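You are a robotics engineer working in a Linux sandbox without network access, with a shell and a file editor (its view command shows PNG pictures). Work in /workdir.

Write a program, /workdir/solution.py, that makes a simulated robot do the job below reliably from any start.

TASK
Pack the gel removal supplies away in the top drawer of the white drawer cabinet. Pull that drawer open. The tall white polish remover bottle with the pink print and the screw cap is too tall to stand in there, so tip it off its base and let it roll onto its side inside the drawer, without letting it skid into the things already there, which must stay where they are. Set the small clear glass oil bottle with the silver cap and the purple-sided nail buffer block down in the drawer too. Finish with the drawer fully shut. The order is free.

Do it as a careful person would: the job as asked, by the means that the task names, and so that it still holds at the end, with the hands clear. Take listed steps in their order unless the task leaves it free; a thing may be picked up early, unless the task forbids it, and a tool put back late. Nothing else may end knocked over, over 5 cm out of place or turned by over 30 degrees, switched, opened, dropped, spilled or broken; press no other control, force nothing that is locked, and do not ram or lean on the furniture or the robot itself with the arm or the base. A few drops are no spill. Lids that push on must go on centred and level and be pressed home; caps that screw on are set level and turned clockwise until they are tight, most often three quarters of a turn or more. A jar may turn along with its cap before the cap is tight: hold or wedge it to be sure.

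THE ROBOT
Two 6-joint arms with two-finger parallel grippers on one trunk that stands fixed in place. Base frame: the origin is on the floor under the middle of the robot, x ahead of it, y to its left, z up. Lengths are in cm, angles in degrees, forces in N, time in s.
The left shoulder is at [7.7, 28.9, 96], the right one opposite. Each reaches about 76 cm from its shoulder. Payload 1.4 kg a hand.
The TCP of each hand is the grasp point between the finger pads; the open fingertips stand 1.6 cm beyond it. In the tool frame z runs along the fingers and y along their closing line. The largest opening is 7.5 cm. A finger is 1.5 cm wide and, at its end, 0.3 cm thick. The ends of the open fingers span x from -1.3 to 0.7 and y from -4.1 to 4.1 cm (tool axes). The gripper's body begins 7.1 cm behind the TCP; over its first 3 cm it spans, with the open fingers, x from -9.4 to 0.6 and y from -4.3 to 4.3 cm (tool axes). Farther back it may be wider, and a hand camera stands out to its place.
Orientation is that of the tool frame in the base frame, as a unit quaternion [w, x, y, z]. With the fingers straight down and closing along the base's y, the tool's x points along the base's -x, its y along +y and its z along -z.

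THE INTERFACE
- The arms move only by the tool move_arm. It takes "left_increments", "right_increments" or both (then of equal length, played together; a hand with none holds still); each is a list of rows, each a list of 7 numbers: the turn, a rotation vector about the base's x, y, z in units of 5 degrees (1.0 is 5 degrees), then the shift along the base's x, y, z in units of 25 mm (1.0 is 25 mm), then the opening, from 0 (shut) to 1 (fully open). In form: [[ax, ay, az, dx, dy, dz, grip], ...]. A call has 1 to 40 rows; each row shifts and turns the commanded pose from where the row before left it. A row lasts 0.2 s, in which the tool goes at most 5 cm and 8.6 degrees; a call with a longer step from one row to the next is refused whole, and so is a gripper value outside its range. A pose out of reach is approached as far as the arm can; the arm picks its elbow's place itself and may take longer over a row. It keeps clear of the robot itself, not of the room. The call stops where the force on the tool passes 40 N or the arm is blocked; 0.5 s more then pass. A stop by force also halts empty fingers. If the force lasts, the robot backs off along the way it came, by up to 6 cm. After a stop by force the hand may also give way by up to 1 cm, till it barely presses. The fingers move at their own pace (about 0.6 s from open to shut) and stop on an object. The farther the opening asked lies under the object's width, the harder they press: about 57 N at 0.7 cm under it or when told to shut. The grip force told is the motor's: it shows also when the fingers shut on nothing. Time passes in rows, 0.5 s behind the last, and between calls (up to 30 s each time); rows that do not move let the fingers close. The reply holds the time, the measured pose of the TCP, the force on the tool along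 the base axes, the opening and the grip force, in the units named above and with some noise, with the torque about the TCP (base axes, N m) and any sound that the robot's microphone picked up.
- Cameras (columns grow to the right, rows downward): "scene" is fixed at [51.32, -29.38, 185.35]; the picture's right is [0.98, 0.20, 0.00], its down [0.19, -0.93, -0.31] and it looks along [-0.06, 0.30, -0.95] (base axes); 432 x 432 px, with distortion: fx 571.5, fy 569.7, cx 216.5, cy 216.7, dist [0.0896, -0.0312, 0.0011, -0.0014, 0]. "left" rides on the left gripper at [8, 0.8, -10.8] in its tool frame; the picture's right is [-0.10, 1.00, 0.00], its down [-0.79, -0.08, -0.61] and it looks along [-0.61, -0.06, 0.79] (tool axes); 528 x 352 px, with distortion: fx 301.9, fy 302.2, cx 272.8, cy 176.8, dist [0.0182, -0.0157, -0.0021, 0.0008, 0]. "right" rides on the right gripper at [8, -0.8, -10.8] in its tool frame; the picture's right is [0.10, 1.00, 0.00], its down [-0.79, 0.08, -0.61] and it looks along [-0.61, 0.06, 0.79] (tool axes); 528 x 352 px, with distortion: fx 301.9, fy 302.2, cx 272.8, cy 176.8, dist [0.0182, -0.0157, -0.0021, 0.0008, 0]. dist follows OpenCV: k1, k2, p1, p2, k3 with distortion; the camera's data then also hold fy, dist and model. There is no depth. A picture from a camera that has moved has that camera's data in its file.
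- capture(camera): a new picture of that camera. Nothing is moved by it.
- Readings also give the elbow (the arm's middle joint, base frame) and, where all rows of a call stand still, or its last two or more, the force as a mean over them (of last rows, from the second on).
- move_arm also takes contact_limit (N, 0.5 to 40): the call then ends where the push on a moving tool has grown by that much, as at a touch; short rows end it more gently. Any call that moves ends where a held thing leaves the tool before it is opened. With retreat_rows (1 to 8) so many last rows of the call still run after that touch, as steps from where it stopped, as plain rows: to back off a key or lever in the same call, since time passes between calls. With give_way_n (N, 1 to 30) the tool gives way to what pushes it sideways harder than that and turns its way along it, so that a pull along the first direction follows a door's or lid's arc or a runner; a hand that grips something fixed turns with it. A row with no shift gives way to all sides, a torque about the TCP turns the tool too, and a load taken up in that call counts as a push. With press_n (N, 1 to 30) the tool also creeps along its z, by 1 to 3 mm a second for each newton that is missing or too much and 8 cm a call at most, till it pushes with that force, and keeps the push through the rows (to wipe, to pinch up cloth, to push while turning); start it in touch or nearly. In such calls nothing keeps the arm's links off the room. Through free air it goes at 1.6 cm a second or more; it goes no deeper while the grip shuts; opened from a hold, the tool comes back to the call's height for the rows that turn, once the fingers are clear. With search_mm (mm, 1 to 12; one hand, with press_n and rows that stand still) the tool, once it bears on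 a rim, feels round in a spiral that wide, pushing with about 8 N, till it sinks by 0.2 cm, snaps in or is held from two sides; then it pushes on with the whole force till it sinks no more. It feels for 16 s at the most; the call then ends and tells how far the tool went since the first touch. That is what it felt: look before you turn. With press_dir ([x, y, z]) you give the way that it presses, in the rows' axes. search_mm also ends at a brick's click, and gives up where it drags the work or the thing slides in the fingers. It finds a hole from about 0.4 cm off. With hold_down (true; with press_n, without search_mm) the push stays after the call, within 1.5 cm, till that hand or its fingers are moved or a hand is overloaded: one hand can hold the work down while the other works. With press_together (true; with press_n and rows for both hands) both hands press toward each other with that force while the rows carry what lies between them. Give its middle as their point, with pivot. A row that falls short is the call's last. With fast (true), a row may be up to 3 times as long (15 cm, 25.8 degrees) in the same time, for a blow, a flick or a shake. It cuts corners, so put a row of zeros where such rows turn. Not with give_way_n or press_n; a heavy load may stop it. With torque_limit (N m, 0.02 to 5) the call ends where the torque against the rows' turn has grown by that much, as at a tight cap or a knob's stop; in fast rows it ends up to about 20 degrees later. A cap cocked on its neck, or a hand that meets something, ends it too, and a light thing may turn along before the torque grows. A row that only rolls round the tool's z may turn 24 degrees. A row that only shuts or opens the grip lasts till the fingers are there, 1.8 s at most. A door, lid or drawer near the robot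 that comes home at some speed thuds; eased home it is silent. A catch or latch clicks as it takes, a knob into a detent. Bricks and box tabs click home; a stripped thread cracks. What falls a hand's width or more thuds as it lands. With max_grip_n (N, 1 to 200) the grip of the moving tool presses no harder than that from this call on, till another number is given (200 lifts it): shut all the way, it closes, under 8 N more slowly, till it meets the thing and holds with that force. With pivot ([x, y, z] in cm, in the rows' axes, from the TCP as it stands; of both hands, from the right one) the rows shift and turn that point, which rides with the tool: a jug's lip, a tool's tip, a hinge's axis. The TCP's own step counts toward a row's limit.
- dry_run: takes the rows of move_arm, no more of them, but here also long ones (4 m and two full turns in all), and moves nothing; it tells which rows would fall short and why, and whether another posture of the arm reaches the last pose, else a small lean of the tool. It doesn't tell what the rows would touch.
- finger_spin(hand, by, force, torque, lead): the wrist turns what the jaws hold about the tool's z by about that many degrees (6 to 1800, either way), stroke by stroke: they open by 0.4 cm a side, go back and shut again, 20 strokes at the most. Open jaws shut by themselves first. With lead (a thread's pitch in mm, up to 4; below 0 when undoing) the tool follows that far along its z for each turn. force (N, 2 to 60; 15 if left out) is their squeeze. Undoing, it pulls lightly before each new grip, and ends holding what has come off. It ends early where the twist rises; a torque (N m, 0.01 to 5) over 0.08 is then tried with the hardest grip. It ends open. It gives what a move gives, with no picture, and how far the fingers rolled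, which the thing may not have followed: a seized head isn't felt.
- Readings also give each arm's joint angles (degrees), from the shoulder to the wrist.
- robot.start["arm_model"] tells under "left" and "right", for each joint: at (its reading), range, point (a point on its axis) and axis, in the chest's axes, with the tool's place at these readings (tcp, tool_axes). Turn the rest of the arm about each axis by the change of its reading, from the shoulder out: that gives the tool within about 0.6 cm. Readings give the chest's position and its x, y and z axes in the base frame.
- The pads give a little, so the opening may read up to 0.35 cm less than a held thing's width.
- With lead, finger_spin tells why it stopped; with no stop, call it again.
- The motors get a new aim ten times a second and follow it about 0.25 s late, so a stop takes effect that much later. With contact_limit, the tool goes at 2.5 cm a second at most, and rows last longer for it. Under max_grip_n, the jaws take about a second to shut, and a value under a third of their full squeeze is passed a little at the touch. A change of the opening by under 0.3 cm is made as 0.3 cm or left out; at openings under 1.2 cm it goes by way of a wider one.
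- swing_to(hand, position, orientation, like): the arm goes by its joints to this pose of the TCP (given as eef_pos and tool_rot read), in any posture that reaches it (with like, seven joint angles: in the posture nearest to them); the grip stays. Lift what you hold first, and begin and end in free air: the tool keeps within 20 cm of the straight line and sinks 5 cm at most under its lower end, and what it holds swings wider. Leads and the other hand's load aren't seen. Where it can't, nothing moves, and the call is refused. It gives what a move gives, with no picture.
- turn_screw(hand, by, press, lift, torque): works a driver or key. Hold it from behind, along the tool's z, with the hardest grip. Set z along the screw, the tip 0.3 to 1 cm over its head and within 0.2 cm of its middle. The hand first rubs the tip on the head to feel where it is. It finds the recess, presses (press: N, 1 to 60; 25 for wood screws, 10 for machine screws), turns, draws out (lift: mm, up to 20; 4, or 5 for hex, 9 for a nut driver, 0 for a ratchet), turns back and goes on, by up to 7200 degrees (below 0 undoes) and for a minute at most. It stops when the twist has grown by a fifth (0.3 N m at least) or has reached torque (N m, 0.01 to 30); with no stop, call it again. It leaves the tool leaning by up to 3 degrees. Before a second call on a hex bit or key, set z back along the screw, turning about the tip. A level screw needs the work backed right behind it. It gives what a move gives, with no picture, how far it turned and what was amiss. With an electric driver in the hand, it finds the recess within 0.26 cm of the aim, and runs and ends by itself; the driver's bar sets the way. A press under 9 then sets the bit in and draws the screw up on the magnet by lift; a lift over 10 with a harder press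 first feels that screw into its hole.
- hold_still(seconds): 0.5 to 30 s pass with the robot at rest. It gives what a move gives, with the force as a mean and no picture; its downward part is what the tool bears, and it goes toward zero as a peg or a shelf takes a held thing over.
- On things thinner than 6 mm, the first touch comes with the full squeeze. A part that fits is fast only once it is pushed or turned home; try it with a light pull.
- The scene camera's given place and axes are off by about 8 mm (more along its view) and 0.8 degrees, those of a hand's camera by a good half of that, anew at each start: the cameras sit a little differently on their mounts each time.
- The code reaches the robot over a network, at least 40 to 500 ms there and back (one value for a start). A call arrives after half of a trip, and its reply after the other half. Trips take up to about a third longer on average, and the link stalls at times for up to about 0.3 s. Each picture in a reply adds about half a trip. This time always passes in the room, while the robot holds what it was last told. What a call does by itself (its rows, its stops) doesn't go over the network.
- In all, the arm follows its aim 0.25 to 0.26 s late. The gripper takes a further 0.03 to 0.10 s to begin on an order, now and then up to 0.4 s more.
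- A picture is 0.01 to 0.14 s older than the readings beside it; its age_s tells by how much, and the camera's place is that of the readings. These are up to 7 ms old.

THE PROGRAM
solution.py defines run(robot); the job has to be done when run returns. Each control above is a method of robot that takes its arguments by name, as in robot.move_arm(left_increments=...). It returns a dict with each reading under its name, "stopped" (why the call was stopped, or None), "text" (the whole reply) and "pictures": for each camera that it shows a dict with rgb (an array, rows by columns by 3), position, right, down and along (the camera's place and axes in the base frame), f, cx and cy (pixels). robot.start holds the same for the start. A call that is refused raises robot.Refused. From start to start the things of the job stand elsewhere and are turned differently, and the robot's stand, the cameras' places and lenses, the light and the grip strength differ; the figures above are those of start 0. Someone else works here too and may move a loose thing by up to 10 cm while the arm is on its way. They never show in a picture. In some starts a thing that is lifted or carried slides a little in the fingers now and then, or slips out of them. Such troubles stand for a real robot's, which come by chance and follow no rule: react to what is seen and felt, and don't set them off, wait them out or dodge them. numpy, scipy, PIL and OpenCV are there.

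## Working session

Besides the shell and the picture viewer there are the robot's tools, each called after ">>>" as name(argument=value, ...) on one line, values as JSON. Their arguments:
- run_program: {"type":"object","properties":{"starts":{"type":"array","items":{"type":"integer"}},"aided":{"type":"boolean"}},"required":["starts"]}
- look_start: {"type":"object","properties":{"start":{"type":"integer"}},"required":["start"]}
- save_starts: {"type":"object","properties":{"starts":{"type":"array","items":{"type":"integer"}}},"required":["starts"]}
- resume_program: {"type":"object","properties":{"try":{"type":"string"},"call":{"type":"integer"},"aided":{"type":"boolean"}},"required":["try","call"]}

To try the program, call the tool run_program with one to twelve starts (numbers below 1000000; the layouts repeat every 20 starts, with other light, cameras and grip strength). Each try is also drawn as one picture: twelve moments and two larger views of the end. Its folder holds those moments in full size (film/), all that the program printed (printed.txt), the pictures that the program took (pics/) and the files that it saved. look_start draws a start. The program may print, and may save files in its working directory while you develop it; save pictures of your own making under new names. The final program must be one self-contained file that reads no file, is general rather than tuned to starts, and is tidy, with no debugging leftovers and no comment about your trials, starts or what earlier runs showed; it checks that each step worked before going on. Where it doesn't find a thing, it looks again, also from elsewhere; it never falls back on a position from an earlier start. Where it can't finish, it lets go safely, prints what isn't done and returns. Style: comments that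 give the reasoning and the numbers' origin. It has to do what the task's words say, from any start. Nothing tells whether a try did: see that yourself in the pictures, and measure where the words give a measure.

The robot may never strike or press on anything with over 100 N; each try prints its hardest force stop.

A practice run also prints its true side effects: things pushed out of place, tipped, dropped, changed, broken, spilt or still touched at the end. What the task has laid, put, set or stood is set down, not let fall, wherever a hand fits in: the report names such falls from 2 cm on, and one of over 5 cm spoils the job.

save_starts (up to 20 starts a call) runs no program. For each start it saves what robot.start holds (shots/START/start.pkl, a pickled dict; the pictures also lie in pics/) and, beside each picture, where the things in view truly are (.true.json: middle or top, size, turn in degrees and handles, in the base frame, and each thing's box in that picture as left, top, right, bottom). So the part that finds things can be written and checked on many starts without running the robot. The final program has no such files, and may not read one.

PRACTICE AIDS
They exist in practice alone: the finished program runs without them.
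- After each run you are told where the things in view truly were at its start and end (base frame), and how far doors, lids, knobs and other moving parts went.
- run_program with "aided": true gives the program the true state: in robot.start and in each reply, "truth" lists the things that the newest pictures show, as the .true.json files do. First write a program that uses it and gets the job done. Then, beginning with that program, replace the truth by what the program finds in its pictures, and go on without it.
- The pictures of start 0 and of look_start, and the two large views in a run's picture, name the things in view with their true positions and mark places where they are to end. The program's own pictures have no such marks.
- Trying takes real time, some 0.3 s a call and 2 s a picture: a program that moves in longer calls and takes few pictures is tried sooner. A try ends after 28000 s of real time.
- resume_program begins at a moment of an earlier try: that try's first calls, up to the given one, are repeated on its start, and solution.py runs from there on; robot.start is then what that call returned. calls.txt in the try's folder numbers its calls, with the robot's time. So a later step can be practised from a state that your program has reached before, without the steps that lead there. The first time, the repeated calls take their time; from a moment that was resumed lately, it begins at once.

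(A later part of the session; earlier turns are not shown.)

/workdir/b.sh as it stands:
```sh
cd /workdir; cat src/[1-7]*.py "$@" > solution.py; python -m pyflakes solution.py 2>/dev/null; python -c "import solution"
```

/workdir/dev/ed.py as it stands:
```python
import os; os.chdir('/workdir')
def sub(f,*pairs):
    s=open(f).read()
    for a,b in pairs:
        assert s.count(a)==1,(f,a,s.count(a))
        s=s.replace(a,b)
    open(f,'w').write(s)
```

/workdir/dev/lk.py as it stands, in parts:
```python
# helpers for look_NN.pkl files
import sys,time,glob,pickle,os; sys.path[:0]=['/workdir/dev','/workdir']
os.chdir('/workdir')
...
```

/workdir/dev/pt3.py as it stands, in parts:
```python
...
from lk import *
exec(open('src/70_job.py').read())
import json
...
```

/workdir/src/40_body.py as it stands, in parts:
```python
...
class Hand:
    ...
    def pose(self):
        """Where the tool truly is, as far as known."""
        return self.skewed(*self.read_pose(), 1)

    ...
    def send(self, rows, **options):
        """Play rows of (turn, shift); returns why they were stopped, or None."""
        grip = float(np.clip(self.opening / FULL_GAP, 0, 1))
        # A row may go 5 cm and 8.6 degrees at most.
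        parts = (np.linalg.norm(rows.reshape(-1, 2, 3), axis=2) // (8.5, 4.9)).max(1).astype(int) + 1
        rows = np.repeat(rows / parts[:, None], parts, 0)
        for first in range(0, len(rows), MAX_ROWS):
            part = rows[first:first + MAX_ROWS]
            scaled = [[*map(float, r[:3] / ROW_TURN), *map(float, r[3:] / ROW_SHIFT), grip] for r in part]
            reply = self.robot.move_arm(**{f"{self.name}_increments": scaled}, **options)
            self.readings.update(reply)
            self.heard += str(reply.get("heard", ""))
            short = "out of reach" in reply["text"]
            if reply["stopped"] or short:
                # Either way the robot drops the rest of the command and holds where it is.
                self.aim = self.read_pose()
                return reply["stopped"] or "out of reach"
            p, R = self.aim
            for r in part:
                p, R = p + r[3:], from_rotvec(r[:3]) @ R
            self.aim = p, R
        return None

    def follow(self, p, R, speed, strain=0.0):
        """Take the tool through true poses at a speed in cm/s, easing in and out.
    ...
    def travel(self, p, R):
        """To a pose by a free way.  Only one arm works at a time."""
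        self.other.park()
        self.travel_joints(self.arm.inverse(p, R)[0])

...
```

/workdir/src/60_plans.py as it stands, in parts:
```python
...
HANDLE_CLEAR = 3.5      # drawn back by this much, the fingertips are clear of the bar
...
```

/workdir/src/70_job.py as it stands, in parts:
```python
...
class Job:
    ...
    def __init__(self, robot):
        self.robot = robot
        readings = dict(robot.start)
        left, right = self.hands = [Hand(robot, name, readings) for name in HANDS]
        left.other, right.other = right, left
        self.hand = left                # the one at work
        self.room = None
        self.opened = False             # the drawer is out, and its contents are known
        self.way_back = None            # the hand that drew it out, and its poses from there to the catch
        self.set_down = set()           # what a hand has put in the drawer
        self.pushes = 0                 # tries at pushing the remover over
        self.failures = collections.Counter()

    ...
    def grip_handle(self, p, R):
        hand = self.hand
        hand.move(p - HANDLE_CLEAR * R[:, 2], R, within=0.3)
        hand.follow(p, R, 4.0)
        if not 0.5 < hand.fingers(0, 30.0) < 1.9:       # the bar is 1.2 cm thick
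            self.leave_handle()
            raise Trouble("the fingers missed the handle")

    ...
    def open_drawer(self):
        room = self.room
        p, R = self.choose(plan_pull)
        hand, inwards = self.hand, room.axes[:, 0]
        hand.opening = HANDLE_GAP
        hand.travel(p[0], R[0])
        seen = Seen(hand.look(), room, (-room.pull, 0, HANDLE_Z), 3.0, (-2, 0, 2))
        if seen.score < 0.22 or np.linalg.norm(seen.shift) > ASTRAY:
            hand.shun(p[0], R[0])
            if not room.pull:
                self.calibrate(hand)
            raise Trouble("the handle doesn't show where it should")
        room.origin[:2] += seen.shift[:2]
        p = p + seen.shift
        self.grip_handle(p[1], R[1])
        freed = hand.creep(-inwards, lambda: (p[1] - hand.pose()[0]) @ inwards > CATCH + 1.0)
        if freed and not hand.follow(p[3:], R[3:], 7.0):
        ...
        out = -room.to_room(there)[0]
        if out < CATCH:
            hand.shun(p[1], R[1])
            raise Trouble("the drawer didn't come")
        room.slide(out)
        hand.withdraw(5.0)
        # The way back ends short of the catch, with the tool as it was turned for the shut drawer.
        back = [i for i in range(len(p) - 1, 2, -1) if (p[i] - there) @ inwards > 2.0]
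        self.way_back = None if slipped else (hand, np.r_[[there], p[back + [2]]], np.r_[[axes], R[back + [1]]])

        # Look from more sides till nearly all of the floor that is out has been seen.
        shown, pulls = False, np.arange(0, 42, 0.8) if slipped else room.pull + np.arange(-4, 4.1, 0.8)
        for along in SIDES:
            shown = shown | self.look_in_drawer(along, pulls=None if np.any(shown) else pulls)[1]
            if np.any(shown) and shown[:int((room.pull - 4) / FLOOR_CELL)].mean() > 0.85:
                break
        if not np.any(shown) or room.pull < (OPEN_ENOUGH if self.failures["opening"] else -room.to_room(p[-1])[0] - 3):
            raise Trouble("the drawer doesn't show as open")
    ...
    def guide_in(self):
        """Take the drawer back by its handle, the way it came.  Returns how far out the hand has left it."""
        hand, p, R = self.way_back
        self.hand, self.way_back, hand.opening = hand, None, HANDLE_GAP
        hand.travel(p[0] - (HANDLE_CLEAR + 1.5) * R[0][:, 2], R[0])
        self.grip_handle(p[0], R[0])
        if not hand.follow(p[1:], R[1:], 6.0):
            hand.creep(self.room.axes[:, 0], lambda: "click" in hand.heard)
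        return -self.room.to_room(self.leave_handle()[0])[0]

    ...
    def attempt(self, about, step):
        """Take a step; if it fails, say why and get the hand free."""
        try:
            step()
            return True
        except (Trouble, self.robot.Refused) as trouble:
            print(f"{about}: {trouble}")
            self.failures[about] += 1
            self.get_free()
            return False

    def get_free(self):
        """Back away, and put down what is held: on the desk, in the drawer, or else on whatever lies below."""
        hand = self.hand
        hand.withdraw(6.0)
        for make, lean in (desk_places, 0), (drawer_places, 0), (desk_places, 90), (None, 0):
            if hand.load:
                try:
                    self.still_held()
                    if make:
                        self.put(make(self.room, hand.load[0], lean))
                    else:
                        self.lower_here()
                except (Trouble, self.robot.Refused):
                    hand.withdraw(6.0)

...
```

```bash
cd /workdir && cat src/60_plans.py
```

```text
# --------------------------------------------------------------------------
# Choosing grips, places and paths.  Every plan has a cost; the cheapest is
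# taken, and one that can't be carried out costs infinitely much.
# --------------------------------------------------------------------------

FINGERTIP = 1.6         # the fingertips stand this far beyond the TCP
STAND_OFF = 9.0         # a thing is looked at from this far back along the fingers
HANDLE_GAP = 3.6        # round the 1.2 cm bar; the far finger still fits between bar and drawer front
HANDLE_CLEAR = 3.5      # drawn back by this much, the fingertips are clear of the bar
RELAY = 2.0             # the cost of setting a thing down on the way
FORK_GAP = 1.7          # well under the 2.8 cm of the remover's cap


def risk(clearance, wanted=3.0, least=0.7):
    """The cost of having little room.  The hand is placed to about 0.5 cm."""
    return np.where(clearance > least, np.maximum(wanted - clearance, 0) ** 2, np.inf)


def open_for(width, spare):
    return min(FULL_GAP, width + spare)


class Grips:
    """Candidate poses of the tool on a thing, with the width gripped and a cost for each."""

    def __init__(self, p, R, width, cost):
        self.p, self.R = np.broadcast_to(p, R.shape[:-1]).copy(), R
        self.width, self.cost = np.broadcast_to(width, len(R)), np.broadcast_to(cost, len(R))


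def grips_on(thing):
    """The fingers always close along a level line, on two opposite faces or round a bottle."""
    foot = thing.centre - UP * thing.height / 2
    if thing.name == REMOVER and not thing.lying:
        # On the straight wall, just under the shoulder; the cap then stays short of the palm.
        tilt, towards = grid(range(0, 61, 5), range(-180, 180, 15))
        return Grips(foot + 8.0 * UP, leaning(tilt, towards), 4.8, (tilt / 50) ** 2)
    box = thing.box()
    if thing.name == OIL and not thing.lying:
        # On two faces of the glass, which leaves the cap alone.
        tilt, quarter = grid(range(-20, 51, 5), range(4))
        return Grips(foot + 3.0 * UP, leaning(tilt, box.yaw + 90 * quarter), 3.5, (tilt / 40) ** 2)
    if thing.lying:
        # A lying bottle is taken across, at the height on it that an upright one is taken at.
        axis = thing.axes[:, 2]
        tilt, half = grid(range(-50, 61, 5), range(2))
        along = (8.0 if thing.name == REMOVER else 3.0) - thing.size[2] / 2
        return Grips(thing.centre + along * axis + 0.5 * UP, leaning(tilt, bearing(axis) + 180 * half),
                     thing.size[0], (tilt / 60) ** 2 + np.maximum(tilt - 40, 0) / 8)     # flat views mislead
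    tilt, quarter = grid(range(-20, 46, 5), range(4))
    width = 2 * box.half[(quarter.astype(int) + 1) % 2]
    # The fingertips go down to the desk.  A leaning finger's lowest corner is its trailing one
    # (0.7 cm from the TCP) or its leading one (1.3 cm); the pads' middle is put over the buffer's.
    t = np.radians(tilt)
    lowest = FINGERTIP * np.cos(t) + np.maximum(0.7 * np.sin(t), -1.3 * np.sin(t))
    behind = 1.0 * np.sin(t) + 0.3 * np.cos(t)
    p = foot + lowest[:, None] * UP - behind[:, None] * heading(box.yaw + 90 * quarter)
    return Grips(p, leaning(tilt, box.yaw + 90 * quarter), width, (tilt / 30) ** 2 + (width - 2.7) / 3)


def pick_costs(hand, thing, grips):
    """From the clearance at the grip, on the way in, and with the thing lifted."""
    gap = open_for(grips.width.max(), 3.5)
    free = np.full(len(grips.R), np.inf)
    for offset in (0.0, -0.5 * STAND_OFF * grips.R[:, :, 2], -STAND_OFF * grips.R[:, :, 2], 5.0 * UP):
        live = free > 0
        there = hand.quality((grips.p + offset)[live], grips.R[live], gap, without=[thing.name], graze=True)
        free[live] = np.minimum(free[live], there)
    return risk(free) + grips.cost


class Places:
    """Candidate poses of a thing that is set down with its middle over some spots, and a cost for each.

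    A bottle may lean towards some bearings: on its base's edge, or at 90 degrees on its side.
    """

    def __init__(self, name, spots, cost, lean=0.0, towards=range(-180, 180, 15)):
        index, way, spin = grid(np.flatnonzero(np.isfinite(cost)), towards, range(0, 360, 90) if lean else [0])
        self.name, self.cost, self.lean = name, cost[index.astype(int)], lean
        self.centre = spots[index.astype(int)] + UP * (np.abs(turn(1, lean)[2]) @ SIZE[name]) / 2
        self.axes = turn(2, way) @ turn(1, lean) @ turn(2, spin)

    def thing(self, i):
        return Thing(self.name, self.centre[i], self.axes[i])


def footroom(room, name, feet):
    """Free space round a thing that stands at these spots."""
    radius = SIZE[name][0] / 2 if name == REMOVER else np.hypot(*SIZE[name][:2]) / 2
    return np.min([b.distance(feet + 1.0 * UP) for b in room.obstacles(without=[name])], 0) - radius


def room_to_fall(room, feet):
    """Free space round the remover as it falls from these spots towards the cabinet.

    It turns about the far edge of its base, and its cap has to pass under the cabinet's upper rail.
    """
    radius, _, height = np.array(SIZE[REMOVER]) / [2, 2, 1]
    ahead = FRONT_U - room.to_room(feet)[..., 0] - radius
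    rail = np.hypot(np.maximum(ahead, 0), GAP_TOP_Z - DRAWER_Z) - np.hypot(height, radius + 1.4)
    lane = feet[..., None, :] + np.arange(-1, 16, 2.0)[:, None] * room.axes[:, 0] + 1.0 * UP
    others = room.contents + [t.box() for name, t in room.things.items() if name != REMOVER]
    return np.min([b.distance(lane).min(-1) - radius for b in others] + [rail + 0.5], 0)


def drawer_places(room, name, lean=0.0):
    """Spots on the free floor of the open drawer."""
    u, v = grid(np.arange(INSIDE_U - room.pull + 3, FRONT_U - 3, 1.5), np.arange(-10.5, 10.6, 1.5))
    feet = room.to_base(np.c_[u, v, np.full(len(u), DRAWER_Z)])
    free = footroom(room, name, feet)
    if name != REMOVER:
        return Places(name, feet, risk(free, 3.5, 1.2) / 2)
    # The bottle is to lie along the drawer, for so it can't roll when the drawer moves,
    # and to one side, which leaves room for the other things.
    cost = risk(np.minimum(free, room_to_fall(room, feet)), 3.5, 1.2) + np.abs(np.abs(v) - 7.0) / 4
    if lean:
        return Places(name, feet + np.sin(np.radians(lean)) * SIZE[name][2] / 2 * room.axes[:, 0], cost, lean, [room.yaw])
    return Places(name, feet, cost)


def desk_places(room, name, lean=0.0):
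    """Spots on the bare part of the desk, best near its corner by the cabinet, which both arms reach."""
    u, v = grid((4.5, 6.5, 9, 12, 16, 20, 24), (5, 6.5, 9, 12, 16, 20, 25, 30, 35))
    feet = room.to_base(np.c_[DESK_U + u, DESK_V + v, np.full(len(u), DESK_Z)])
    # A tall thing keeps farther from the edges than a flat one, which can't topple off.
    free = np.minimum(footroom(room, name, feet), np.minimum(u, v) - (1.0 if name == BUFFER else 2.7))
    if lean:
        free -= (SIZE[name][2] - SIZE[name][0]) / 2
    return Places(name, feet, risk(free, 4.0, 2.0) + (u + v) / 60, lean, range(-180, 180, 30))


def put_poses(hand, places, centre, axes, width):
    """Tool poses that put a thing, held as given in the tool's frame, at the places; and their costs."""
    R = places.axes @ axes.T
    p = places.centre - R @ centre
    # A bottle that leans or lies is let go between fingers that stand to its left and right.
    free = np.where((np.abs(R[:, 2, 1]) < 0.3) | (places.lean == 0), np.inf, 0.0)
    for rise in (0.0, 4.0, 9.0):
        live = free > 0
        there = hand.quality(p[live] + rise * UP, R[live], open_for(width, 2.0), without=[places.name], graze=True)
        free[live] = np.minimum(free[live], there)
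    return p, R, risk(free) + places.cost


def in_tool(thing, p, R):
    """A thing's middle and axes in the tool's frame.  The round remover's y is taken along the closing line."""
    axes = R.T @ thing.axes
    if thing.name == REMOVER:
        axes = axes @ turn(2, bearing(axes[1]) - 90)
    return R.T @ (thing.centre - p), axes


class Carry:
    """A plan to take a thing with one hand and one grip to one of some places."""

    def __init__(self, cost=np.inf, hand=None, p=None, R=None, width=None, places=None):
        self.cost, self.hand, self.p, self.R, self.width, self.places = cost, hand, p, R, width, places


def carries(hand, thing, places, known):
    """For each place, the cheapest way of this hand to bring the thing there: costs, and which of the grips.

    What a place costs depends only on how the thing sits in the fingers; known keeps that between calls.
    """
    grips = grips_on(thing)
    picks = pick_costs(hand, thing, grips)
    costs, chosen = np.full(len(places.cost), np.inf), np.zeros(len(places.cost), int)
    for i in np.flatnonzero(np.isfinite(picks)):
        centre, axes = in_tool(thing, grips.p[i], grips.R[i])
        kind = (hand.name, *np.round(axes[:, 2], 2), grips.width[i])
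        if kind not in known:
            known[kind] = put_poses(hand, places, centre, axes, grips.width[i])[2]
        better = picks[i] + known[kind] < costs
        costs[better], chosen[better] = picks[i] + known[kind][better], i
    return costs, chosen, grips


def plan_direct(hands, thing, places, known):
    best = Carry()
    for hand in hands:
        costs, chosen, grips = carries(hand, thing, places, known)
        if costs.size and costs.min() < best.cost:
            i = chosen[costs.argmin()]
            best = Carry(costs.min(), hand, grips.p[i], grips.R[i], grips.width[i], places)
    return best


def plan_carry(hands, thing, goals):
    """The next carry that brings a thing to one of the goals: directly, or by way of the desk.

    On the desk it can be handed to the other arm, taken with another grip, turned round or stood up.
    """
    known = {}
    best = plan_direct(hands, thing, goals, known)
    for hand, lean in itertools.product(hands, (0, 90) if thing.lying else (0,)):
        if best.cost < RELAY + 0.5:
            break
        stops = desk_places(hand.room, thing.name, lean)
        costs, chosen, grips = carries(hand, thing, stops, {})
        ways = bearing(stops.axes[:, :, 2 if lean else 0]).round() % (360 if lean else SYMMETRY[thing.name])
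        looks = np.c_[stops.centre, ways]
        for _ in range(150):
            if not costs.size or costs.min() + RELAY >= best.cost:
                break
            j = costs.argmin()
            alike = np.abs(looks - looks[j]).max(1) < 0.1
            total = costs[j] + RELAY + plan_direct(hands, stops.thing(j), goals, known).cost
            if total < best.cost:
                i, stop = chosen[j], copy.copy(stops)
                stop.cost = np.where(alike, 0.0, stops.cost + 5.0)
                best = Carry(total, hand, grips.p[i], grips.R[i], grips.width[i], stop)
            costs[alike] = np.inf
    return best


def preceded(p, R, offset):
    """Paths with one more pose before them, from which they are begun."""
    return np.concatenate([(p[:, 0] + offset)[:, None], p], 1), np.concatenate([R[:, :1], R], 1)


def plan_pull(hand):
    """How this hand can draw the drawer out: cost, and tool poses from short of the handle to open.

    One finger goes behind the bar and one before it.  The tool leans forward to
    reach the shut drawer and rises about the bar as it comes near the robot.
    """
    room = hand.room
    pull, first, last, roll, aside = grid(range(26, 38), range(25, 60, 5), (5, 12, 20, 30), (-90, 90), (-20, 0, 20))
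    out = room.pull + np.linspace(0, 1, 9) * (pull[:, None] - room.pull)
    tilt = first[:, None] + out / pull[:, None] * (last - first)[:, None]
    R = leaning(tilt, room.yaw, roll[:, None]) @ turn(1, aside[:, None])
    p = room.to_base([0, 0, HANDLE_Z]) - out[..., None] * room.axes[:, 0]
    p, R = preceded(p, R, -8.0 * R[:, 0, :, 2])
    free = hand.quality(p, R, HANDLE_GAP, without=["drawer"], graze=True).min(1)
    # The aim runs ahead of the dragging drawer, and the hand has to come off the bar.
    for beyond in (2.0 * room.axes[:, 0], HANDLE_CLEAR * R[:, -1, :, 2]):
        free = np.minimum(free, hand.quality(p[:, -1] - beyond, R[:, -1], HANDLE_GAP, without=["drawer"]))
    cost = risk(free, 1.8, 0.4) + (37 - pull) / 3 + np.abs(aside) / 15 + np.abs(first - 35) / 20 + np.abs(last - 20) / 30
    i = cost.argmin()
    return cost[i], p[i], R[i]


def plan_tip(hand):
    """How this hand can push the standing remover over: cost, and tool poses from over it to past its balance.

    The fingers, a little open, are a fork for the cap: it can't slide off to the side, so the bottle
    falls straight along the drawer.  It is past its balance when the cap has gone about 5 cm.
    The cap's near side rises as the bottle tips.  The fork rises faster, for its friction would
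    otherwise hold that side down, and the base would slide on the smooth floor.
    """
    room = hand.room
    cap = room.things[REMOVER].centre + (SIZE[REMOVER][2] / 2 - 1.0) * UP
    tilt, = grid(range(10, 61, 5))
    R = leaning(tilt, room.yaw)
    # The fingers' slanted edges touch, 1 cm up from their ends.
    touch = cap - 1.1 * room.axes[:, 0] - R @ [-1.9, 0.0, 0.6]
    p = touch[:, None] + np.array([(-2.5, 0, -1.3), (-1.0, 0, -1.3), (2.5, 0, 0.4), (7.0, 0, 0.4)]) @ room.axes.T
    p, R = preceded(p, np.repeat(R[:, None], 4, 1), 6.0 * UP - 2.0 * room.axes[:, 0])
    R[:, 0] = leaning(np.minimum(tilt, 22), room.yaw)       # steep enough for the camera to see the bottle's base
    cost = risk(hand.quality(p, R, FORK_GAP, without=[REMOVER]).min(1)) + np.abs(tilt - 40) / 30
    i = cost.argmin()
    return cost[i], p[i], R[i]


def plan_push(hand):
    """How this hand can push the drawer in: cost, and tool poses from over its handle to its catch.

    The shut fingers press on the front, over the handle, where nothing can hook them on leaving.
    """
    room = hand.room
    first, last, roll, aside = grid((15, 25, 35, 45), range(30, 71, 10), range(-90, 91, 30), (-6, 0, 6))
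    u = FRONT_U - np.linspace(room.pull + 2.5, CATCH, 9)
    R = leaning(last[:, None] + (u - FRONT_U) / 38 * (last - first)[:, None], room.yaw, roll[:, None])
    tips = room.to_base(np.stack(np.broadcast_arrays(u, aside[:, None], HANDLE_Z + 3.0), -1))
    p, R = preceded(tips - R @ [-0.3, 0.0, FINGERTIP], R, 4.0 * UP)
    # The front is meant to be touched, so the arm is checked as if it stayed 2 cm short of it.
    free = hand.quality(p[:, 2:] - 2.0 * room.axes[:, 0], R[:, 2:], 0.0, without=["drawer"]).min(1)
    free = np.minimum(free, hand.quality(p[:, :2], R[:, :2], 0.0).min(1))
    # To press the drawer home, the soft arm has to aim some cm beyond it.
    beyond = p[:, -1, None] + (CATCH + np.arange(4.0))[:, None] * room.axes[:, 0]
    lacking = (hand.margin(beyond, R[:, -1, None]) <= 0).sum(1)
    cost = risk(free, 2.0, 0.4) + lacking ** 2 / 2 + np.abs(aside) / 20 + np.abs(last - 40) / 30
    i = cost.argmin()
    return cost[i], p[i], R[i]


def plan_view(hand, points, along, distance):
    """A pose from which the hand's camera sees points, as nearly along a direction as it can: cost and pose."""
    target = np.mean(points, 0)
    tilt, towards, roll, reach, high = grid(range(-10, 61, 10), range(-180, 180, 15), (-60, -30, 0, 30, 60),
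                                            distance * np.array([0.7, 0.85, 1.0, 1.2]), (6, 15))
    R = leaning(tilt, towards, roll)
    # The fingers fill the picture's lower part, so the target is put some degrees over the camera's axis.
    sight = apply(R @ turn(1, high), hand.camera.axes[:, 2])
    eye = target - reach[:, None] * sight
    p = eye - R @ hand.camera.eye
    cost = np.degrees(np.arccos(np.clip(sight @ unit(along), -1, 1))) / 10 + np.abs(reach / distance - 1) * 3
    seen = hand.camera.shows(hand.camera.project((points - p[:, None]) @ R))
    cost += np.abs(roll) / 90 + 8 * (1 - seen.mean(1)) + np.where(hand.margin(p, R) > 7, 0, np.inf)
    few = np.argsort(cost)[:600]
    line = eye[few, None] + np.linspace(0, 0.8, 9)[:, None] * (target - eye[few])[:, None]
    hidden = np.min([b.distance(line).min(1) for b in hand.room.supports() + hand.room.fixtures()], 0) < 2.0
    cost = cost[few] + risk(hand.quality(p[few], R[few], FULL_GAP), 4.0, 2.3) + np.where(hidden, np.inf, 0)
    i = few[cost.argmin()]
    return cost.min(), p[i], R[i]
```

```bash
cd /workdir && cat > /tmp/e.py <<'EOF'
import sys; sys.path.insert(0,'/workdir/dev')
from ed import sub
sub('src/40_body.py',
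("""            reply = self.robot.move_arm(**{f"{self.name}_increments": scaled}, **options)
""","""            try:
                reply = self.robot.move_arm(**{f"{self.name}_increments": scaled}, **options)
            except self.robot.Refused as refusal:
                return str(refusal)
"""))
sub('src/70_job.py',
("""        except (Trouble, self.robot.Refused) as trouble:
""","""        except Trouble as trouble:
"""),
("""                except (Trouble, self.robot.Refused):
""","""                except Trouble:
"""),
("""        self.way_back = None            # the hand that drew it out, and its poses from there to the catch
""","""        self.way_back = None            # the hand that drew it out, and its poses from over the handle to the catch
"""),
("""        self.way_back = None if slipped else (hand, np.r_[[there], p[back + [2]]], np.r_[[axes], R[back + [1]]])
""","""        p_back, R_back = np.r_[[hand.pose()[0], there], p[back + [2]]], np.r_[[axes, axes], R[back + [1]]]
        self.way_back = None if slipped else (hand, p_back, R_back)
"""),
("""        hand.travel(p[0] - (HANDLE_CLEAR + 1.5) * R[0][:, 2], R[0])
        self.grip_handle(p[0], R[0])
        if not hand.follow(p[1:], R[1:], 6.0):
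""","""        hand.travel(p[0], R[0])
        self.grip_handle(p[1], R[1])
        if not hand.follow(p[2:], R[2:], 6.0):
"""))
EOF
python /tmp/e.py && grep -n "Refused" src/*.py dev/trace.py; sh b.sh dev/trace.py
```

```text
src/40_body.py:183:            except self.robot.Refused as refusal:
dev/trace.py:26:    def __init__(s, r): s.r = r; s.start = r.start; s.Refused = r.Refused; s.move_arm = r.move_arm
```

>>> run_program(starts=[71,61,62,64,65,66,67,68,69,70,72,75], aided=true)

```text
start 71: the program ran to its end; ended at 413 s after 160 calls; force stops 0; side effects: none; picture: runs/035_start71/film.png
truly, at the start (base frame, cm): top drawer middle [88.5, -28.0, 58.9], slid to 0.0 (shut 0.0, open 41.5); polish remover bottle middle [56.7, 19.3, 82.6], turned -99.0 degrees; cuticle oil bottle middle [53.0, 31.3, 78.6], turned -90.0 degrees; nail buffer middle [45.0, 17.7, 76.6], turned 174.0 degrees; lid middle [56.7, 19.3, 88.7], turned -99.0 degrees; oil brush cap middle [53.0, 31.3, 80.2], turned -90.0 degrees
truly, at the end (base frame, cm): top drawer middle [88.5, -28.0, 58.9], slid to 0.0 (shut 0.0, open 41.5); cuticle oil bottle middle [96.6, -33.9, 59.1], turned -178.0 degrees
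truly, parts that move: top drawer slides from 0 (shut) to 415 (open) mm: 0 at the start, 0 to 364.9 on the way, 0 at the end; second drawer slides from 0 (shut) to 415 (open) mm: 0 at the start, 0 to 0 on the way, 0 at the end; third drawer slides from 0 (shut) to 415 (open) mm: 0 at the start, 0 to 0 on the way, 0 at the end; fourth drawer slides from 0 (shut) to 415 (open) mm: 0 at the start, 0 to 0 on the way, 0 at the end; sanding bit turns from 0 (shut) to 360 (open) degrees: 0 at the start, 0 to 0 on the way, 0 at the end
All three things are in the drawer, and it is shut.

start 61: the program ran to its end; ended at 400 s after 143 calls; force stops 0; side effects: none; picture: runs/035_start61/film.png
truly, at the start (base frame, cm): top drawer middle [83.5, -18.0, 58.9], slid to 0.0 (shut 0.0, open 41.5); polish remover bottle middle [61.9, 33.4, 82.6], turned -100.0 degrees; cuticle oil bottle middle [48.0, 36.8, 78.6], turned -90.0 degrees; nail buffer middle [42.3, 31.9, 76.6], turned 78.0 degrees; oil brush cap middle [48.0, 36.8, 80.2], turned -90.0 degrees; lid middle [61.9, 33.4, 88.7], turned -100.0 degrees; desk towel middle [69.9, 14.1, 76.3], its own corners [[64.6, 19.6, 76.1], [64.4, 19.1, 76.3], [64.6, 19.0, 76.5], [65.0, 19.4, 76.6]], 28% lying open; lint-free wipe middle [66.9, 26.1, 76.1], its own corners [[64.2, 29.9, 76.1], [63.6, 23.9, 76.2], [69.5, 22.4, 76.1], [70.1, 28.4, 76.2]], 100% lying open
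truly, at the end (base frame, cm): top drawer middle [83.4, -18.0, 58.9], slid to 0.02 (shut 0.0, open 41.5); cuticle oil bottle middle [90.9, -24.6, 59.1], turned 179.0 degrees; lint-free wipe middle [68.5, 34.8, 76.1], its own corners [[64.7, 37.4, 76.1], [66.2, 31.5, 76.1], [72.2, 32.1, 76.1], [70.8, 38.0, 76.1]], 100% lying open; swatch stick middle [70.5, 50.3, 76.5], turned 86.0 degrees; lint-free wipe middle [66.9, 26.1, 76.1], its own corners [[64.2, 29.9, 76.1], [63.6, 23.9, 76.2], [69.5, 22.4, 76.1], [70.1, 28.4, 76.2]], 100% lying open
truly, parts that move: top drawer slides from 0 (shut) to 415 (open) mm: 0 at the start, 0 to 360 on the way, 0.2 at the end; second drawer slides from 0 (shut) to 415 (open) mm: 0 at the start, 0 to 0 on the way, 0 at the end; third drawer slides from 0 (shut) to 415 (open) mm: 0 at the start, 0 to 0 on the way, 0 at the end; fourth drawer slides from 0 (shut) to 415 (open) mm: 0 at the start, 0 to 0 on the way, 0 at the end; sanding bit turns from 0 (shut) to 360 (open) degrees: 0 at the start, 0 to 0 on the way, 0 at the end
All three things are in the drawer, and it is shut.

start 62: the program ran to its end; ended at 309 s after 118 calls; force stops 0; side effects: none; picture: runs/035_start62/film.png
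truly, at the start (base frame, cm): top drawer middle [83.5, -13.0, 58.9], slid to 0.0 (shut 0.0, open 41.5); polish remover bottle middle [50.9, 16.7, 82.6], turned -157.0 degrees; cuticle oil bottle middle [48.0, 24.5, 78.6], turned -90.0 degrees; nail buffer middle [38.7, 21.5, 76.6], turned 168.0 degrees; lid middle [50.9, 16.7, 88.7], turned -157.0 degrees; oil brush cap middle [48.0, 24.5, 80.2], turned -90.0 degrees
truly, at the end (base frame, cm): top drawer middle [83.5, -13.0, 58.9], slid to 0.0 (shut 0.0, open 41.5); cuticle oil bottle middle [86.0, -10.5, 59.1], turned -122.0 degrees; lint-free wipe middle [68.5, 39.8, 76.1], its own corners [[64.7, 42.4, 76.1], [66.2, 36.5, 76.1], [72.2, 37.1, 76.1], [70.8, 43.0, 76.1]], 100% lying open; lint-free wipe middle [66.9, 31.1, 76.1], its own corners [[64.3, 34.9, 76.1], [63.6, 28.9, 76.2], [69.5, 27.4, 76.1], [70.1, 33.4, 76.2]], 100% lying open; swatch stick middle [70.5, 55.3, 76.5], turned 86.0 degrees
truly, parts that move: top drawer slides from 0 (shut) to 415 (open) mm: 0 at the start, 0 to 366.8 on the way, 0 at the end; second drawer slides from 0 (shut) to 415 (open) mm: 0 at the start, 0 to 0 on the way, 0 at the end; third drawer slides from 0 (shut) to 415 (open) mm: 0 at the start, 0 to 0 on the way, 0 at the end; sanding bit turns from 0 (shut) to 360 (open) degrees: 0 at the start, 0 to 0 on the way, 0 at the end; fourth drawer slides from 0 (shut) to 415 (open) mm: 0 at the start, 0 to 0 on the way, 0 at the end
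nail buffer: it has been moved
All three things are in the drawer, and it is shut.

start 64: the program ran to its end; ended at 416 s after 148 calls; force stops 0; side effects: none; picture: runs/035_start64/film.png
truly, at the start (base frame, cm): top drawer middle [83.5, -13.0, 58.9], slid to 0.0 (shut 0.0, open 41.5); polish remover bottle middle [56.2, 29.3, 82.6], turned -92.0 degrees; cuticle oil bottle middle [48.0, 32.2, 78.6], turned -90.0 degrees; nail buffer middle [39.7, 21.6, 76.6], turned -158.0 degrees; oil brush cap middle [48.0, 32.2, 80.2], turned -90.0 degrees; lid middle [56.2, 29.3, 88.7], turned -92.0 degrees
truly, at the end (base frame, cm): top drawer middle [83.4, -13.0, 58.9], slid to 0.05 (shut 0.0, open 41.5); cuticle oil bottle middle [100.3, -16.7, 59.1], turned 92.0 degrees; lint-free wipe middle [68.5, 39.8, 76.1], its own corners [[64.7, 42.4, 76.1], [66.1, 36.5, 76.1], [72.2, 37.2, 76.1], [70.8, 43.0, 76.1]], 100% lying open; lint-free wipe middle [66.9, 31.1, 76.1], its own corners [[64.2, 34.9, 76.1], [63.6, 28.9, 76.2], [69.5, 27.4, 76.1], [70.1, 33.4, 76.2]], 100% lying open; swatch stick middle [70.5, 55.3, 76.5], turned 86.0 degrees
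truly, parts that move: top drawer slides from 0 (shut) to 415 (open) mm: 0 at the start, 0 to 370.4 on the way, 0.5 at the end; second drawer slides from 0 (shut) to 415 (open) mm: 0 at the start, 0 to 0 on the way, 0 at the end; third drawer slides from 0 (shut) to 415 (open) mm: 0 at the start, 0 to 0 on the way, 0 at the end; fourth drawer slides from 0 (shut) to 415 (open) mm: 0 at the start, 0 to 0 on the way, 0 at the end; sanding bit turns from 0 (shut) to 360 (open) degrees: 0 at the start, 0 to 0 on the way, 0 at the end
All three things are in the drawer, and it is shut.

start 65: the program ran to its end; ended at 391 s after 133 calls; force stops 0; side effects: none; picture: runs/035_start65/film.png
truly, at the start (base frame, cm): top drawer middle [83.5, -8.0, 58.9], slid to 0.0 (shut 0.0, open 41.5); polish remover bottle middle [46.4, 21.1, 82.6], turned -38.0 degrees; cuticle oil bottle middle [54.3, 33.0, 78.6], turned -90.0 degrees; nail buffer middle [46.5, 31.5, 76.6], turned -93.0 degrees; lid middle [46.4, 21.1, 88.7], turned -38.0 degrees; oil brush cap middle [54.3, 33.0, 80.2], turned -90.0 degrees
truly, at the end (base frame, cm): top drawer middle [83.5, -8.0, 58.9], slid to 0.0 (shut 0.0, open 41.5); nail buffer middle [99.8, -11.4, 57.2], turned 0.0 degrees; lint-free wipe middle [66.9, 36.1, 76.1], its own corners [[64.3, 39.9, 76.1], [63.6, 33.9, 76.2], [69.5, 32.4, 76.1], [70.1, 38.4, 76.2]], 100% lying open
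truly, parts that move: top drawer slides from 0 (shut) to 415 (open) mm: 0 at the start, 0 to 372.8 on the way, 0 at the end; second drawer slides from 0 (shut) to 415 (open) mm: 0 at the start, 0 to 0 on the way, 0 at the end; third drawer slides from 0 (shut) to 415 (open) mm: 0 at the start, 0 to 0 on the way, 0 at the end; fourth drawer slides from 0 (shut) to 415 (open) mm: 0 at the start, 0 to 0 on the way, 0 at the end; sanding bit turns from 0 (shut) to 360 (open) degrees: 0 at the start, 0 to 0 on the way, 0 at the end
nail buffer: it isn't where it was
All three things are in the drawer, and it is shut.

start 66: the program ran to its end; ended at 405 s after 155 calls; force stops 0; side effects: none; picture: runs/035_start66/film.png
truly, at the start (base frame, cm): top drawer middle [83.5, -13.0, 58.9], slid to 0.0 (shut 0.0, open 41.5); polish remover bottle middle [56.2, 15.3, 82.6], turned -146.0 degrees; cuticle oil bottle middle [48.0, 24.3, 78.6], turned -90.0 degrees; nail buffer middle [46.6, 18.9, 76.6], turned -95.0 degrees; oil brush cap middle [48.0, 24.3, 80.2], turned -90.0 degrees; lid middle [56.2, 15.3, 88.7], turned -146.0 degrees
truly, at the end (base frame, cm): top drawer middle [83.4, -13.0, 58.9], slid to 0.02 (shut 0.0, open 41.5); polish remover bottle middle [94.7, -1.9, 58.9], turned -79.0 degrees; cuticle oil bottle middle [92.0, -18.1, 59.1], turned 32.0 degrees; nail buffer middle [87.2, -10.9, 57.2], turned -135.0 degrees; lint-free wipe middle [68.5, 39.8, 76.1], its own corners [[64.7, 42.4, 76.1], [66.2, 36.5, 76.1], [72.2, 37.1, 76.1], [70.8, 43.0, 76.1]], 100% lying open; lint-free wipe middle [66.9, 31.1, 76.1], its own corners [[64.3, 34.9, 76.1], [63.6, 28.9, 76.2], [69.5, 27.4, 76.1], [70.1, 33.4, 76.2]],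 100% lying open; swatch stick middle [70.5, 55.3, 76.5], turned 86.0 degrees
truly, parts that move: top drawer slides from 0 (shut) to 415 (open) mm: 0 at the start, 0 to 363.3 on the way, 0.2 at the end; second drawer slides from 0 (shut) to 415 (open) mm: 0 at the start, 0 to 0 on the way, 0 at the end; third drawer slides from 0 (shut) to 415 (open) mm: 0 at the start, 0 to 0 on the way, 0 at the end; fourth drawer slides from 0 (shut) to 415 (open) mm: 0 at the start, 0 to 0 on the way, 0 at the end; sanding bit turns from 0 (shut) to 360 (open) degrees: 0 at the start, 0 to 0 on the way, 0 at the end
nail buffer: it slipped out of the fingers
All three things are in the drawer, and it is shut.

start 67: the program ran to its end; ended at 351 s after 127 calls; force stops 0; side effects: none; picture: runs/035_start67/film.png
truly, at the start (base frame, cm): top drawer middle [83.5, -8.0, 58.9], slid to 0.0 (shut 0.0, open 41.5); polish remover bottle middle [54.1, 24.6, 82.6], turned 136.0 degrees; cuticle oil bottle middle [55.3, 33.0, 78.6], turned -90.0 degrees; nail buffer middle [41.9, 32.8, 76.6], turned 45.0 degrees; lid middle [54.1, 24.6, 88.7], turned 136.0 degrees; oil brush cap middle [55.3, 33.0, 80.2], turned -90.0 degrees
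truly, at the end (base frame, cm): top drawer middle [83.4, -8.0, 58.9], slid to 0.05 (shut 0.0, open 41.5); cuticle oil bottle middle [96.2, -10.9, 59.1], turned 61.0 degrees; lint-free wipe middle [66.9, 36.1, 76.1], its own corners [[64.2, 39.9, 76.1], [63.6, 33.9, 76.2], [69.5, 32.4, 76.1], [70.1, 38.4, 76.2]], 100% lying open; lint-free wipe middle [68.5, 44.8, 76.1], its own corners [[64.7, 47.4, 76.1], [66.1, 41.5, 76.1], [72.2, 42.2, 76.1], [70.8, 48.0, 76.1]], 100% lying open
truly, parts that move: top drawer slides from 0 (shut) to 415 (open) mm: 0 at the start, 0 to 359.7 on the way, 0.5 at the end; second drawer slides from 0 (shut) to 415 (open) mm: 0 at the start, 0 to 0 on the way, 0 at the end; third drawer slides from 0 (shut) to 415 (open) mm: 0 at the start, 0 to 0 on the way, 0 at the end; fourth drawer slides from 0 (shut) to 415 (open) mm: 0 at the start, 0 to 0 on the way, 0 at the end; sanding bit turns from 0 (shut) to 360 (open) degrees: 0 at the start, 0 to 0 on the way, 0 at the end
All three things are in the drawer, and it is shut.

start 68: the program ran to its end; ended at 464 s after 156 calls; force stops 0; side effects: none; picture: runs/035_start68/film.png
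truly, at the start (base frame, cm): top drawer middle [83.5, -13.0, 58.9], slid to 0.0 (shut 0.0, open 41.5); polish remover bottle middle [54.1, 17.7, 82.6], turned 171.0 degrees; cuticle oil bottle middle [48.0, 33.4, 78.6], turned -90.0 degrees; nail buffer middle [39.9, 32.6, 76.6], turned 151.0 degrees; lid middle [54.1, 17.7, 88.7], turned 171.0 degrees; oil brush cap middle [48.0, 33.4, 80.2], turned -90.0 degrees
truly, at the end (base frame, cm): top drawer middle [83.5, -13.0, 58.9], slid to 0.0 (shut 0.0, open 41.5); nail buffer middle [87.0, -9.6, 57.2], turned -134.0 degrees; lint-free wipe middle [68.5, 39.8, 76.1], its own corners [[64.7, 42.4, 76.1], [66.2, 36.5, 76.1], [72.2, 37.1, 76.1], [70.8, 43.0, 76.1]], 100% lying open; lint-free wipe middle [66.9, 31.1, 76.1], its own corners [[64.3, 34.9, 76.1], [63.6, 28.9, 76.2], [69.5, 27.4, 76.1], [70.1, 33.4, 76.2]], 100% lying open; swatch stick middle [70.5, 55.3, 76.5], turned 86.0 degrees
truly, parts that move: top drawer slides from 0 (shut) to 415 (open) mm: 0 at the start, 0 to 349.9 on the way, 0 at the end; second drawer slides from 0 (shut) to 415 (open) mm: 0 at the start, 0 to 0 on the way, 0 at the end; third drawer slides from 0 (shut) to 415 (open) mm: 0 at the start, 0 to 0 on the way, 0 at the end; sanding bit turns from 0 (shut) to 360 (open) degrees: 0 at the start, 0 to 0 on the way, 0 at the end; fourth drawer slides from 0 (shut) to 415 (open) mm: 0 at the start, 0 to 0 on the way, 0 at the end
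nail buffer: it isn't where it was
All three things are in the drawer, and it is shut.

start 69: the program ran to its end; ended at 370 s after 141 calls; force stops 0; side effects: none; picture: runs/035_start69/film.png
truly, at the start (base frame, cm): top drawer middle [83.5, -8.0, 58.9], slid to 0.0 (shut 0.0, open 41.5); polish remover bottle middle [38.9, 45.2, 82.6], turned -96.0 degrees; cuticle oil bottle middle [48.0, 47.5, 78.6], turned -90.0 degrees; nail buffer middle [44.0, 29.0, 76.6], turned 145.0 degrees; lid middle [38.9, 45.2, 88.7], turned -96.0 degrees; oil brush cap middle [48.0, 47.5, 80.2], turned -90.0 degrees
truly, at the end (base frame, cm): top drawer middle [83.5, -8.0, 58.9], slid to 0.0 (shut 0.0, open 41.5); nail buffer middle [90.0, -14.0, 57.2], turned -87.0 degrees; lint-free wipe middle [66.9, 36.1, 76.1], its own corners [[64.3, 39.9, 76.1], [63.6, 33.9, 76.2], [69.5, 32.4, 76.1], [70.1, 38.4, 76.2]], 100% lying open; lint-free wipe middle [68.5, 44.8, 76.1], its own corners [[64.7, 47.4, 76.1], [66.2, 41.5, 76.1], [72.2, 42.1, 76.1], [70.8, 48.0, 76.1]], 100% lying open
truly, parts that move: top drawer slides from 0 (shut) to 415 (open) mm: 0 at the start, 0 to 353.1 on the way, 0 at the end; second drawer slides from 0 (shut) to 415 (open) mm: 0 at the start, 0 to 0 on the way, 0 at the end; sanding bit turns from 0 (shut) to 360 (open) degrees: 0 at the start, 0 to 0 on the way, 0 at the end; third drawer slides from 0 (shut) to 415 (open) mm: 0 at the start, 0 to 0 on the way, 0 at the end; fourth drawer slides from 0 (shut) to 415 (open) mm: 0 at the start, 0 to 0 on the way, 0 at the end
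All three things are in the drawer, and it is shut.

start 70: the program ran to its end; ended at 343 s after 127 calls; force stops 0; side effects: none; picture: runs/035_start70/film.png
truly, at the start (base frame, cm): top drawer middle [83.5, -18.0, 58.9], slid to 0.0 (shut 0.0, open 41.5); polish remover bottle middle [47.0, 9.9, 82.6], turned -20.0 degrees; cuticle oil bottle middle [48.0, 36.0, 78.6], turned -90.0 degrees; nail buffer middle [42.3, 18.7, 76.6], turned -162.0 degrees; lid middle [47.0, 9.9, 88.7], turned -20.0 degrees; oil brush cap middle [48.0, 36.0, 80.2], turned -90.0 degrees
truly, at the end (base frame, cm): top drawer middle [83.4, -18.0, 58.9], slid to 0.01 (shut 0.0, open 41.5); cuticle oil bottle middle [88.2, -17.5, 59.1], turned 77.0 degrees; lint-free wipe middle [68.5, 34.8, 76.1], its own corners [[64.7, 37.4, 76.1], [66.2, 31.5, 76.1], [72.2, 32.1, 76.1], [70.8, 38.0, 76.1]], 100% lying open; lint-free wipe middle [66.9, 26.1, 76.1], its own corners [[64.2, 29.9, 76.1], [63.6, 23.9, 76.2], [69.5, 22.4, 76.1], [70.1, 28.4, 76.2]], 100% lying open; swatch stick middle [70.5, 50.3, 76.5], turned 86.0 degrees
truly, parts that move: top drawer slides from 0 (shut) to 415 (open) mm: 0 at the start, 0 to 360.9 on the way, 0.1 at the end; second drawer slides from 0 (shut) to 415 (open) mm: 0 at the start, 0 to 0 on the way, 0 at the end; third drawer slides from 0 (shut) to 415 (open) mm: 0 at the start, 0 to 0 on the way, 0 at the end; fourth drawer slides from 0 (shut) to 415 (open) mm: 0 at the start, 0 to 0 on the way, 0 at the end; sanding bit turns from 0 (shut) to 360 (open) degrees: 0 at the start, 0 to 0 on the way, 0 at the end
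All three things are in the drawer, and it is shut.

start 72: the program ran to its end; ended at 411 s after 156 calls; force stops 0; side effects: none; picture: runs/035_start72/film.png
truly, at the start (base frame, cm): top drawer middle [83.5, -18.0, 58.9], slid to 0.0 (shut 0.0, open 41.5); polish remover bottle middle [45.4, 22.2, 82.6], turned -27.0 degrees; cuticle oil bottle middle [53.0, 23.0, 78.6], turned -90.0 degrees; nail buffer middle [50.1, 13.1, 76.6], turned -107.0 degrees; lid middle [45.4, 22.2, 88.7], turned -27.0 degrees; oil brush cap middle [53.0, 23.0, 80.2], turned -90.0 degrees
truly, at the end (base frame, cm): top drawer middle [83.4, -18.0, 58.9], slid to 0.02 (shut 0.0, open 41.5); cuticle oil bottle middle [97.5, -19.5, 59.1], turned 90.0 degrees; lint-free wipe middle [68.5, 34.8, 76.1], its own corners [[64.7, 37.4, 76.1], [66.2, 31.5, 76.1], [72.2, 32.1, 76.1], [70.8, 38.0, 76.1]], 100% lying open; lint-free wipe middle [66.9, 26.1, 76.1], its own corners [[64.2, 29.9, 76.1], [63.6, 23.9, 76.2], [69.5, 22.4, 76.1], [70.1, 28.4, 76.2]], 100% lying open; swatch stick middle [70.5, 50.3, 76.5], turned 86.0 degrees
truly, parts that move: top drawer slides from 0 (shut) to 415 (open) mm: 0 at the start, 0 to 354.8 on the way, 0.2 at the end; second drawer slides from 0 (shut) to 415 (open) mm: 0 at the start, 0 to 0 on the way, 0 at the end; sanding bit turns from 0 (shut) to 360 (open) degrees: 0 at the start, 0 to 0 on the way, 0 at the end; third drawer slides from 0 (shut) to 415 (open) mm: 0 at the start, 0 to 0 on the way, 0 at the end; fourth drawer slides from 0 (shut) to 415 (open) mm: 0 at the start, 0 to 0 on the way, 0 at the end
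All three things are in the drawer, and it is shut.

start 75: the program ran to its end; ended at 337 s after 129 calls; force stops 0; side effects: none; picture: runs/035_start75/film.png
truly, at the start (base frame, cm): top drawer middle [68.2, 42.8, 58.9], slid to 0.0 (shut 0.0, open 41.5); polish remover bottle middle [37.6, 64.0, 78.4], turned -92.0 degrees; cuticle oil bottle middle [4.1, 56.7, 78.6], turned -45.0 degrees; nail buffer middle [11.7, 53.1, 76.6], turned 94.0 degrees; desk towel middle [36.3, 55.5, 76.3], its own corners [[28.6, 56.3, 76.1], [28.8, 55.7, 76.3], [29.0, 55.9, 76.5], [29.0, 56.6, 76.6]], 27% lying open; oil brush cap middle [4.1, 56.7, 80.2], turned -45.0 degrees; lint-free wipe middle [25.3, 62.2, 76.1], its own corners [[20.8, 63.0, 76.1], [24.5, 58.3, 76.2], [29.7, 61.4, 76.1], [26.0, 66.1, 76.2]], 100% lying open; lid middle [43.7, 63.8, 78.4], turned -92.0 degrees; lint-free wipe middle [20.3, 69.5, 76.1], its own corners [[15.8, 68.7, 76.1], [20.9, 65.5, 76.1], [24.8, 70.2, 76.1], [19.6, 73.4, 76.1]], 100% lying open
truly, at the end (base frame, cm): top drawer middle [68.2, 42.8, 58.9], slid to 0.0 (shut 0.0, open 41.5); desk towel middle [36.4, 55.6, 76.3], its own corners [[28.7, 56.2, 76.1], [28.9, 55.6, 76.3], [29.1, 55.8, 76.5], [29.1, 56.7, 76.6]], 27% lying open; lint-free wipe middle [25.3, 62.2, 76.1], its own corners [[20.8, 63.0, 76.1], [24.5, 58.3, 76.2], [29.7, 61.4, 76.1], [26.0, 66.1, 76.2]], 100% lying open; sanding bit middle [33.9, 67.1, 77.6], turned to -28.4 degrees (shut 0.0, open 360.0); handpiece rest middle [39.9, 71.9, 76.9], turned -49.0 degrees; nail drill handpiece middle [39.9, 71.9, 77.6], turned -51.0 degrees; lint-free wipe middle [20.3, 69.5, 76.1], its own corners [[15.8, 68.7, 76.1], [20.9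, 65.5, 76.1], [24.8, 70.2, 76.1], [19.6, 73.4, 76.1]], 100% lying open
truly, parts that move: top drawer slides from 0 (shut) to 415 (open) mm: 0 at the start, 0 to 351.2 on the way, 0 at the end; second drawer slides from 0 (shut) to 415 (open) mm: 0 at the start, 0 to 0 on the way, 0 at the end; third drawer slides from 0 (shut) to 415 (open) mm: 0 at the start, 0 to 0 on the way, 0 at the end; fourth drawer slides from 0 (shut) to 415 (open) mm: 0 at the start, 0 to 0 on the way, 0 at the end; speed dial turns from 0 (shut) to 270 (open) degrees: 0 at the start, 0 to 0 on the way, 0 at the end; sanding bit turns from 0 (shut) to 360 (open) degrees: -26.4 at the start, -28.4 to -26.4 on the way, -28.4 at the end
All three things are in the drawer, and it is shut.
```

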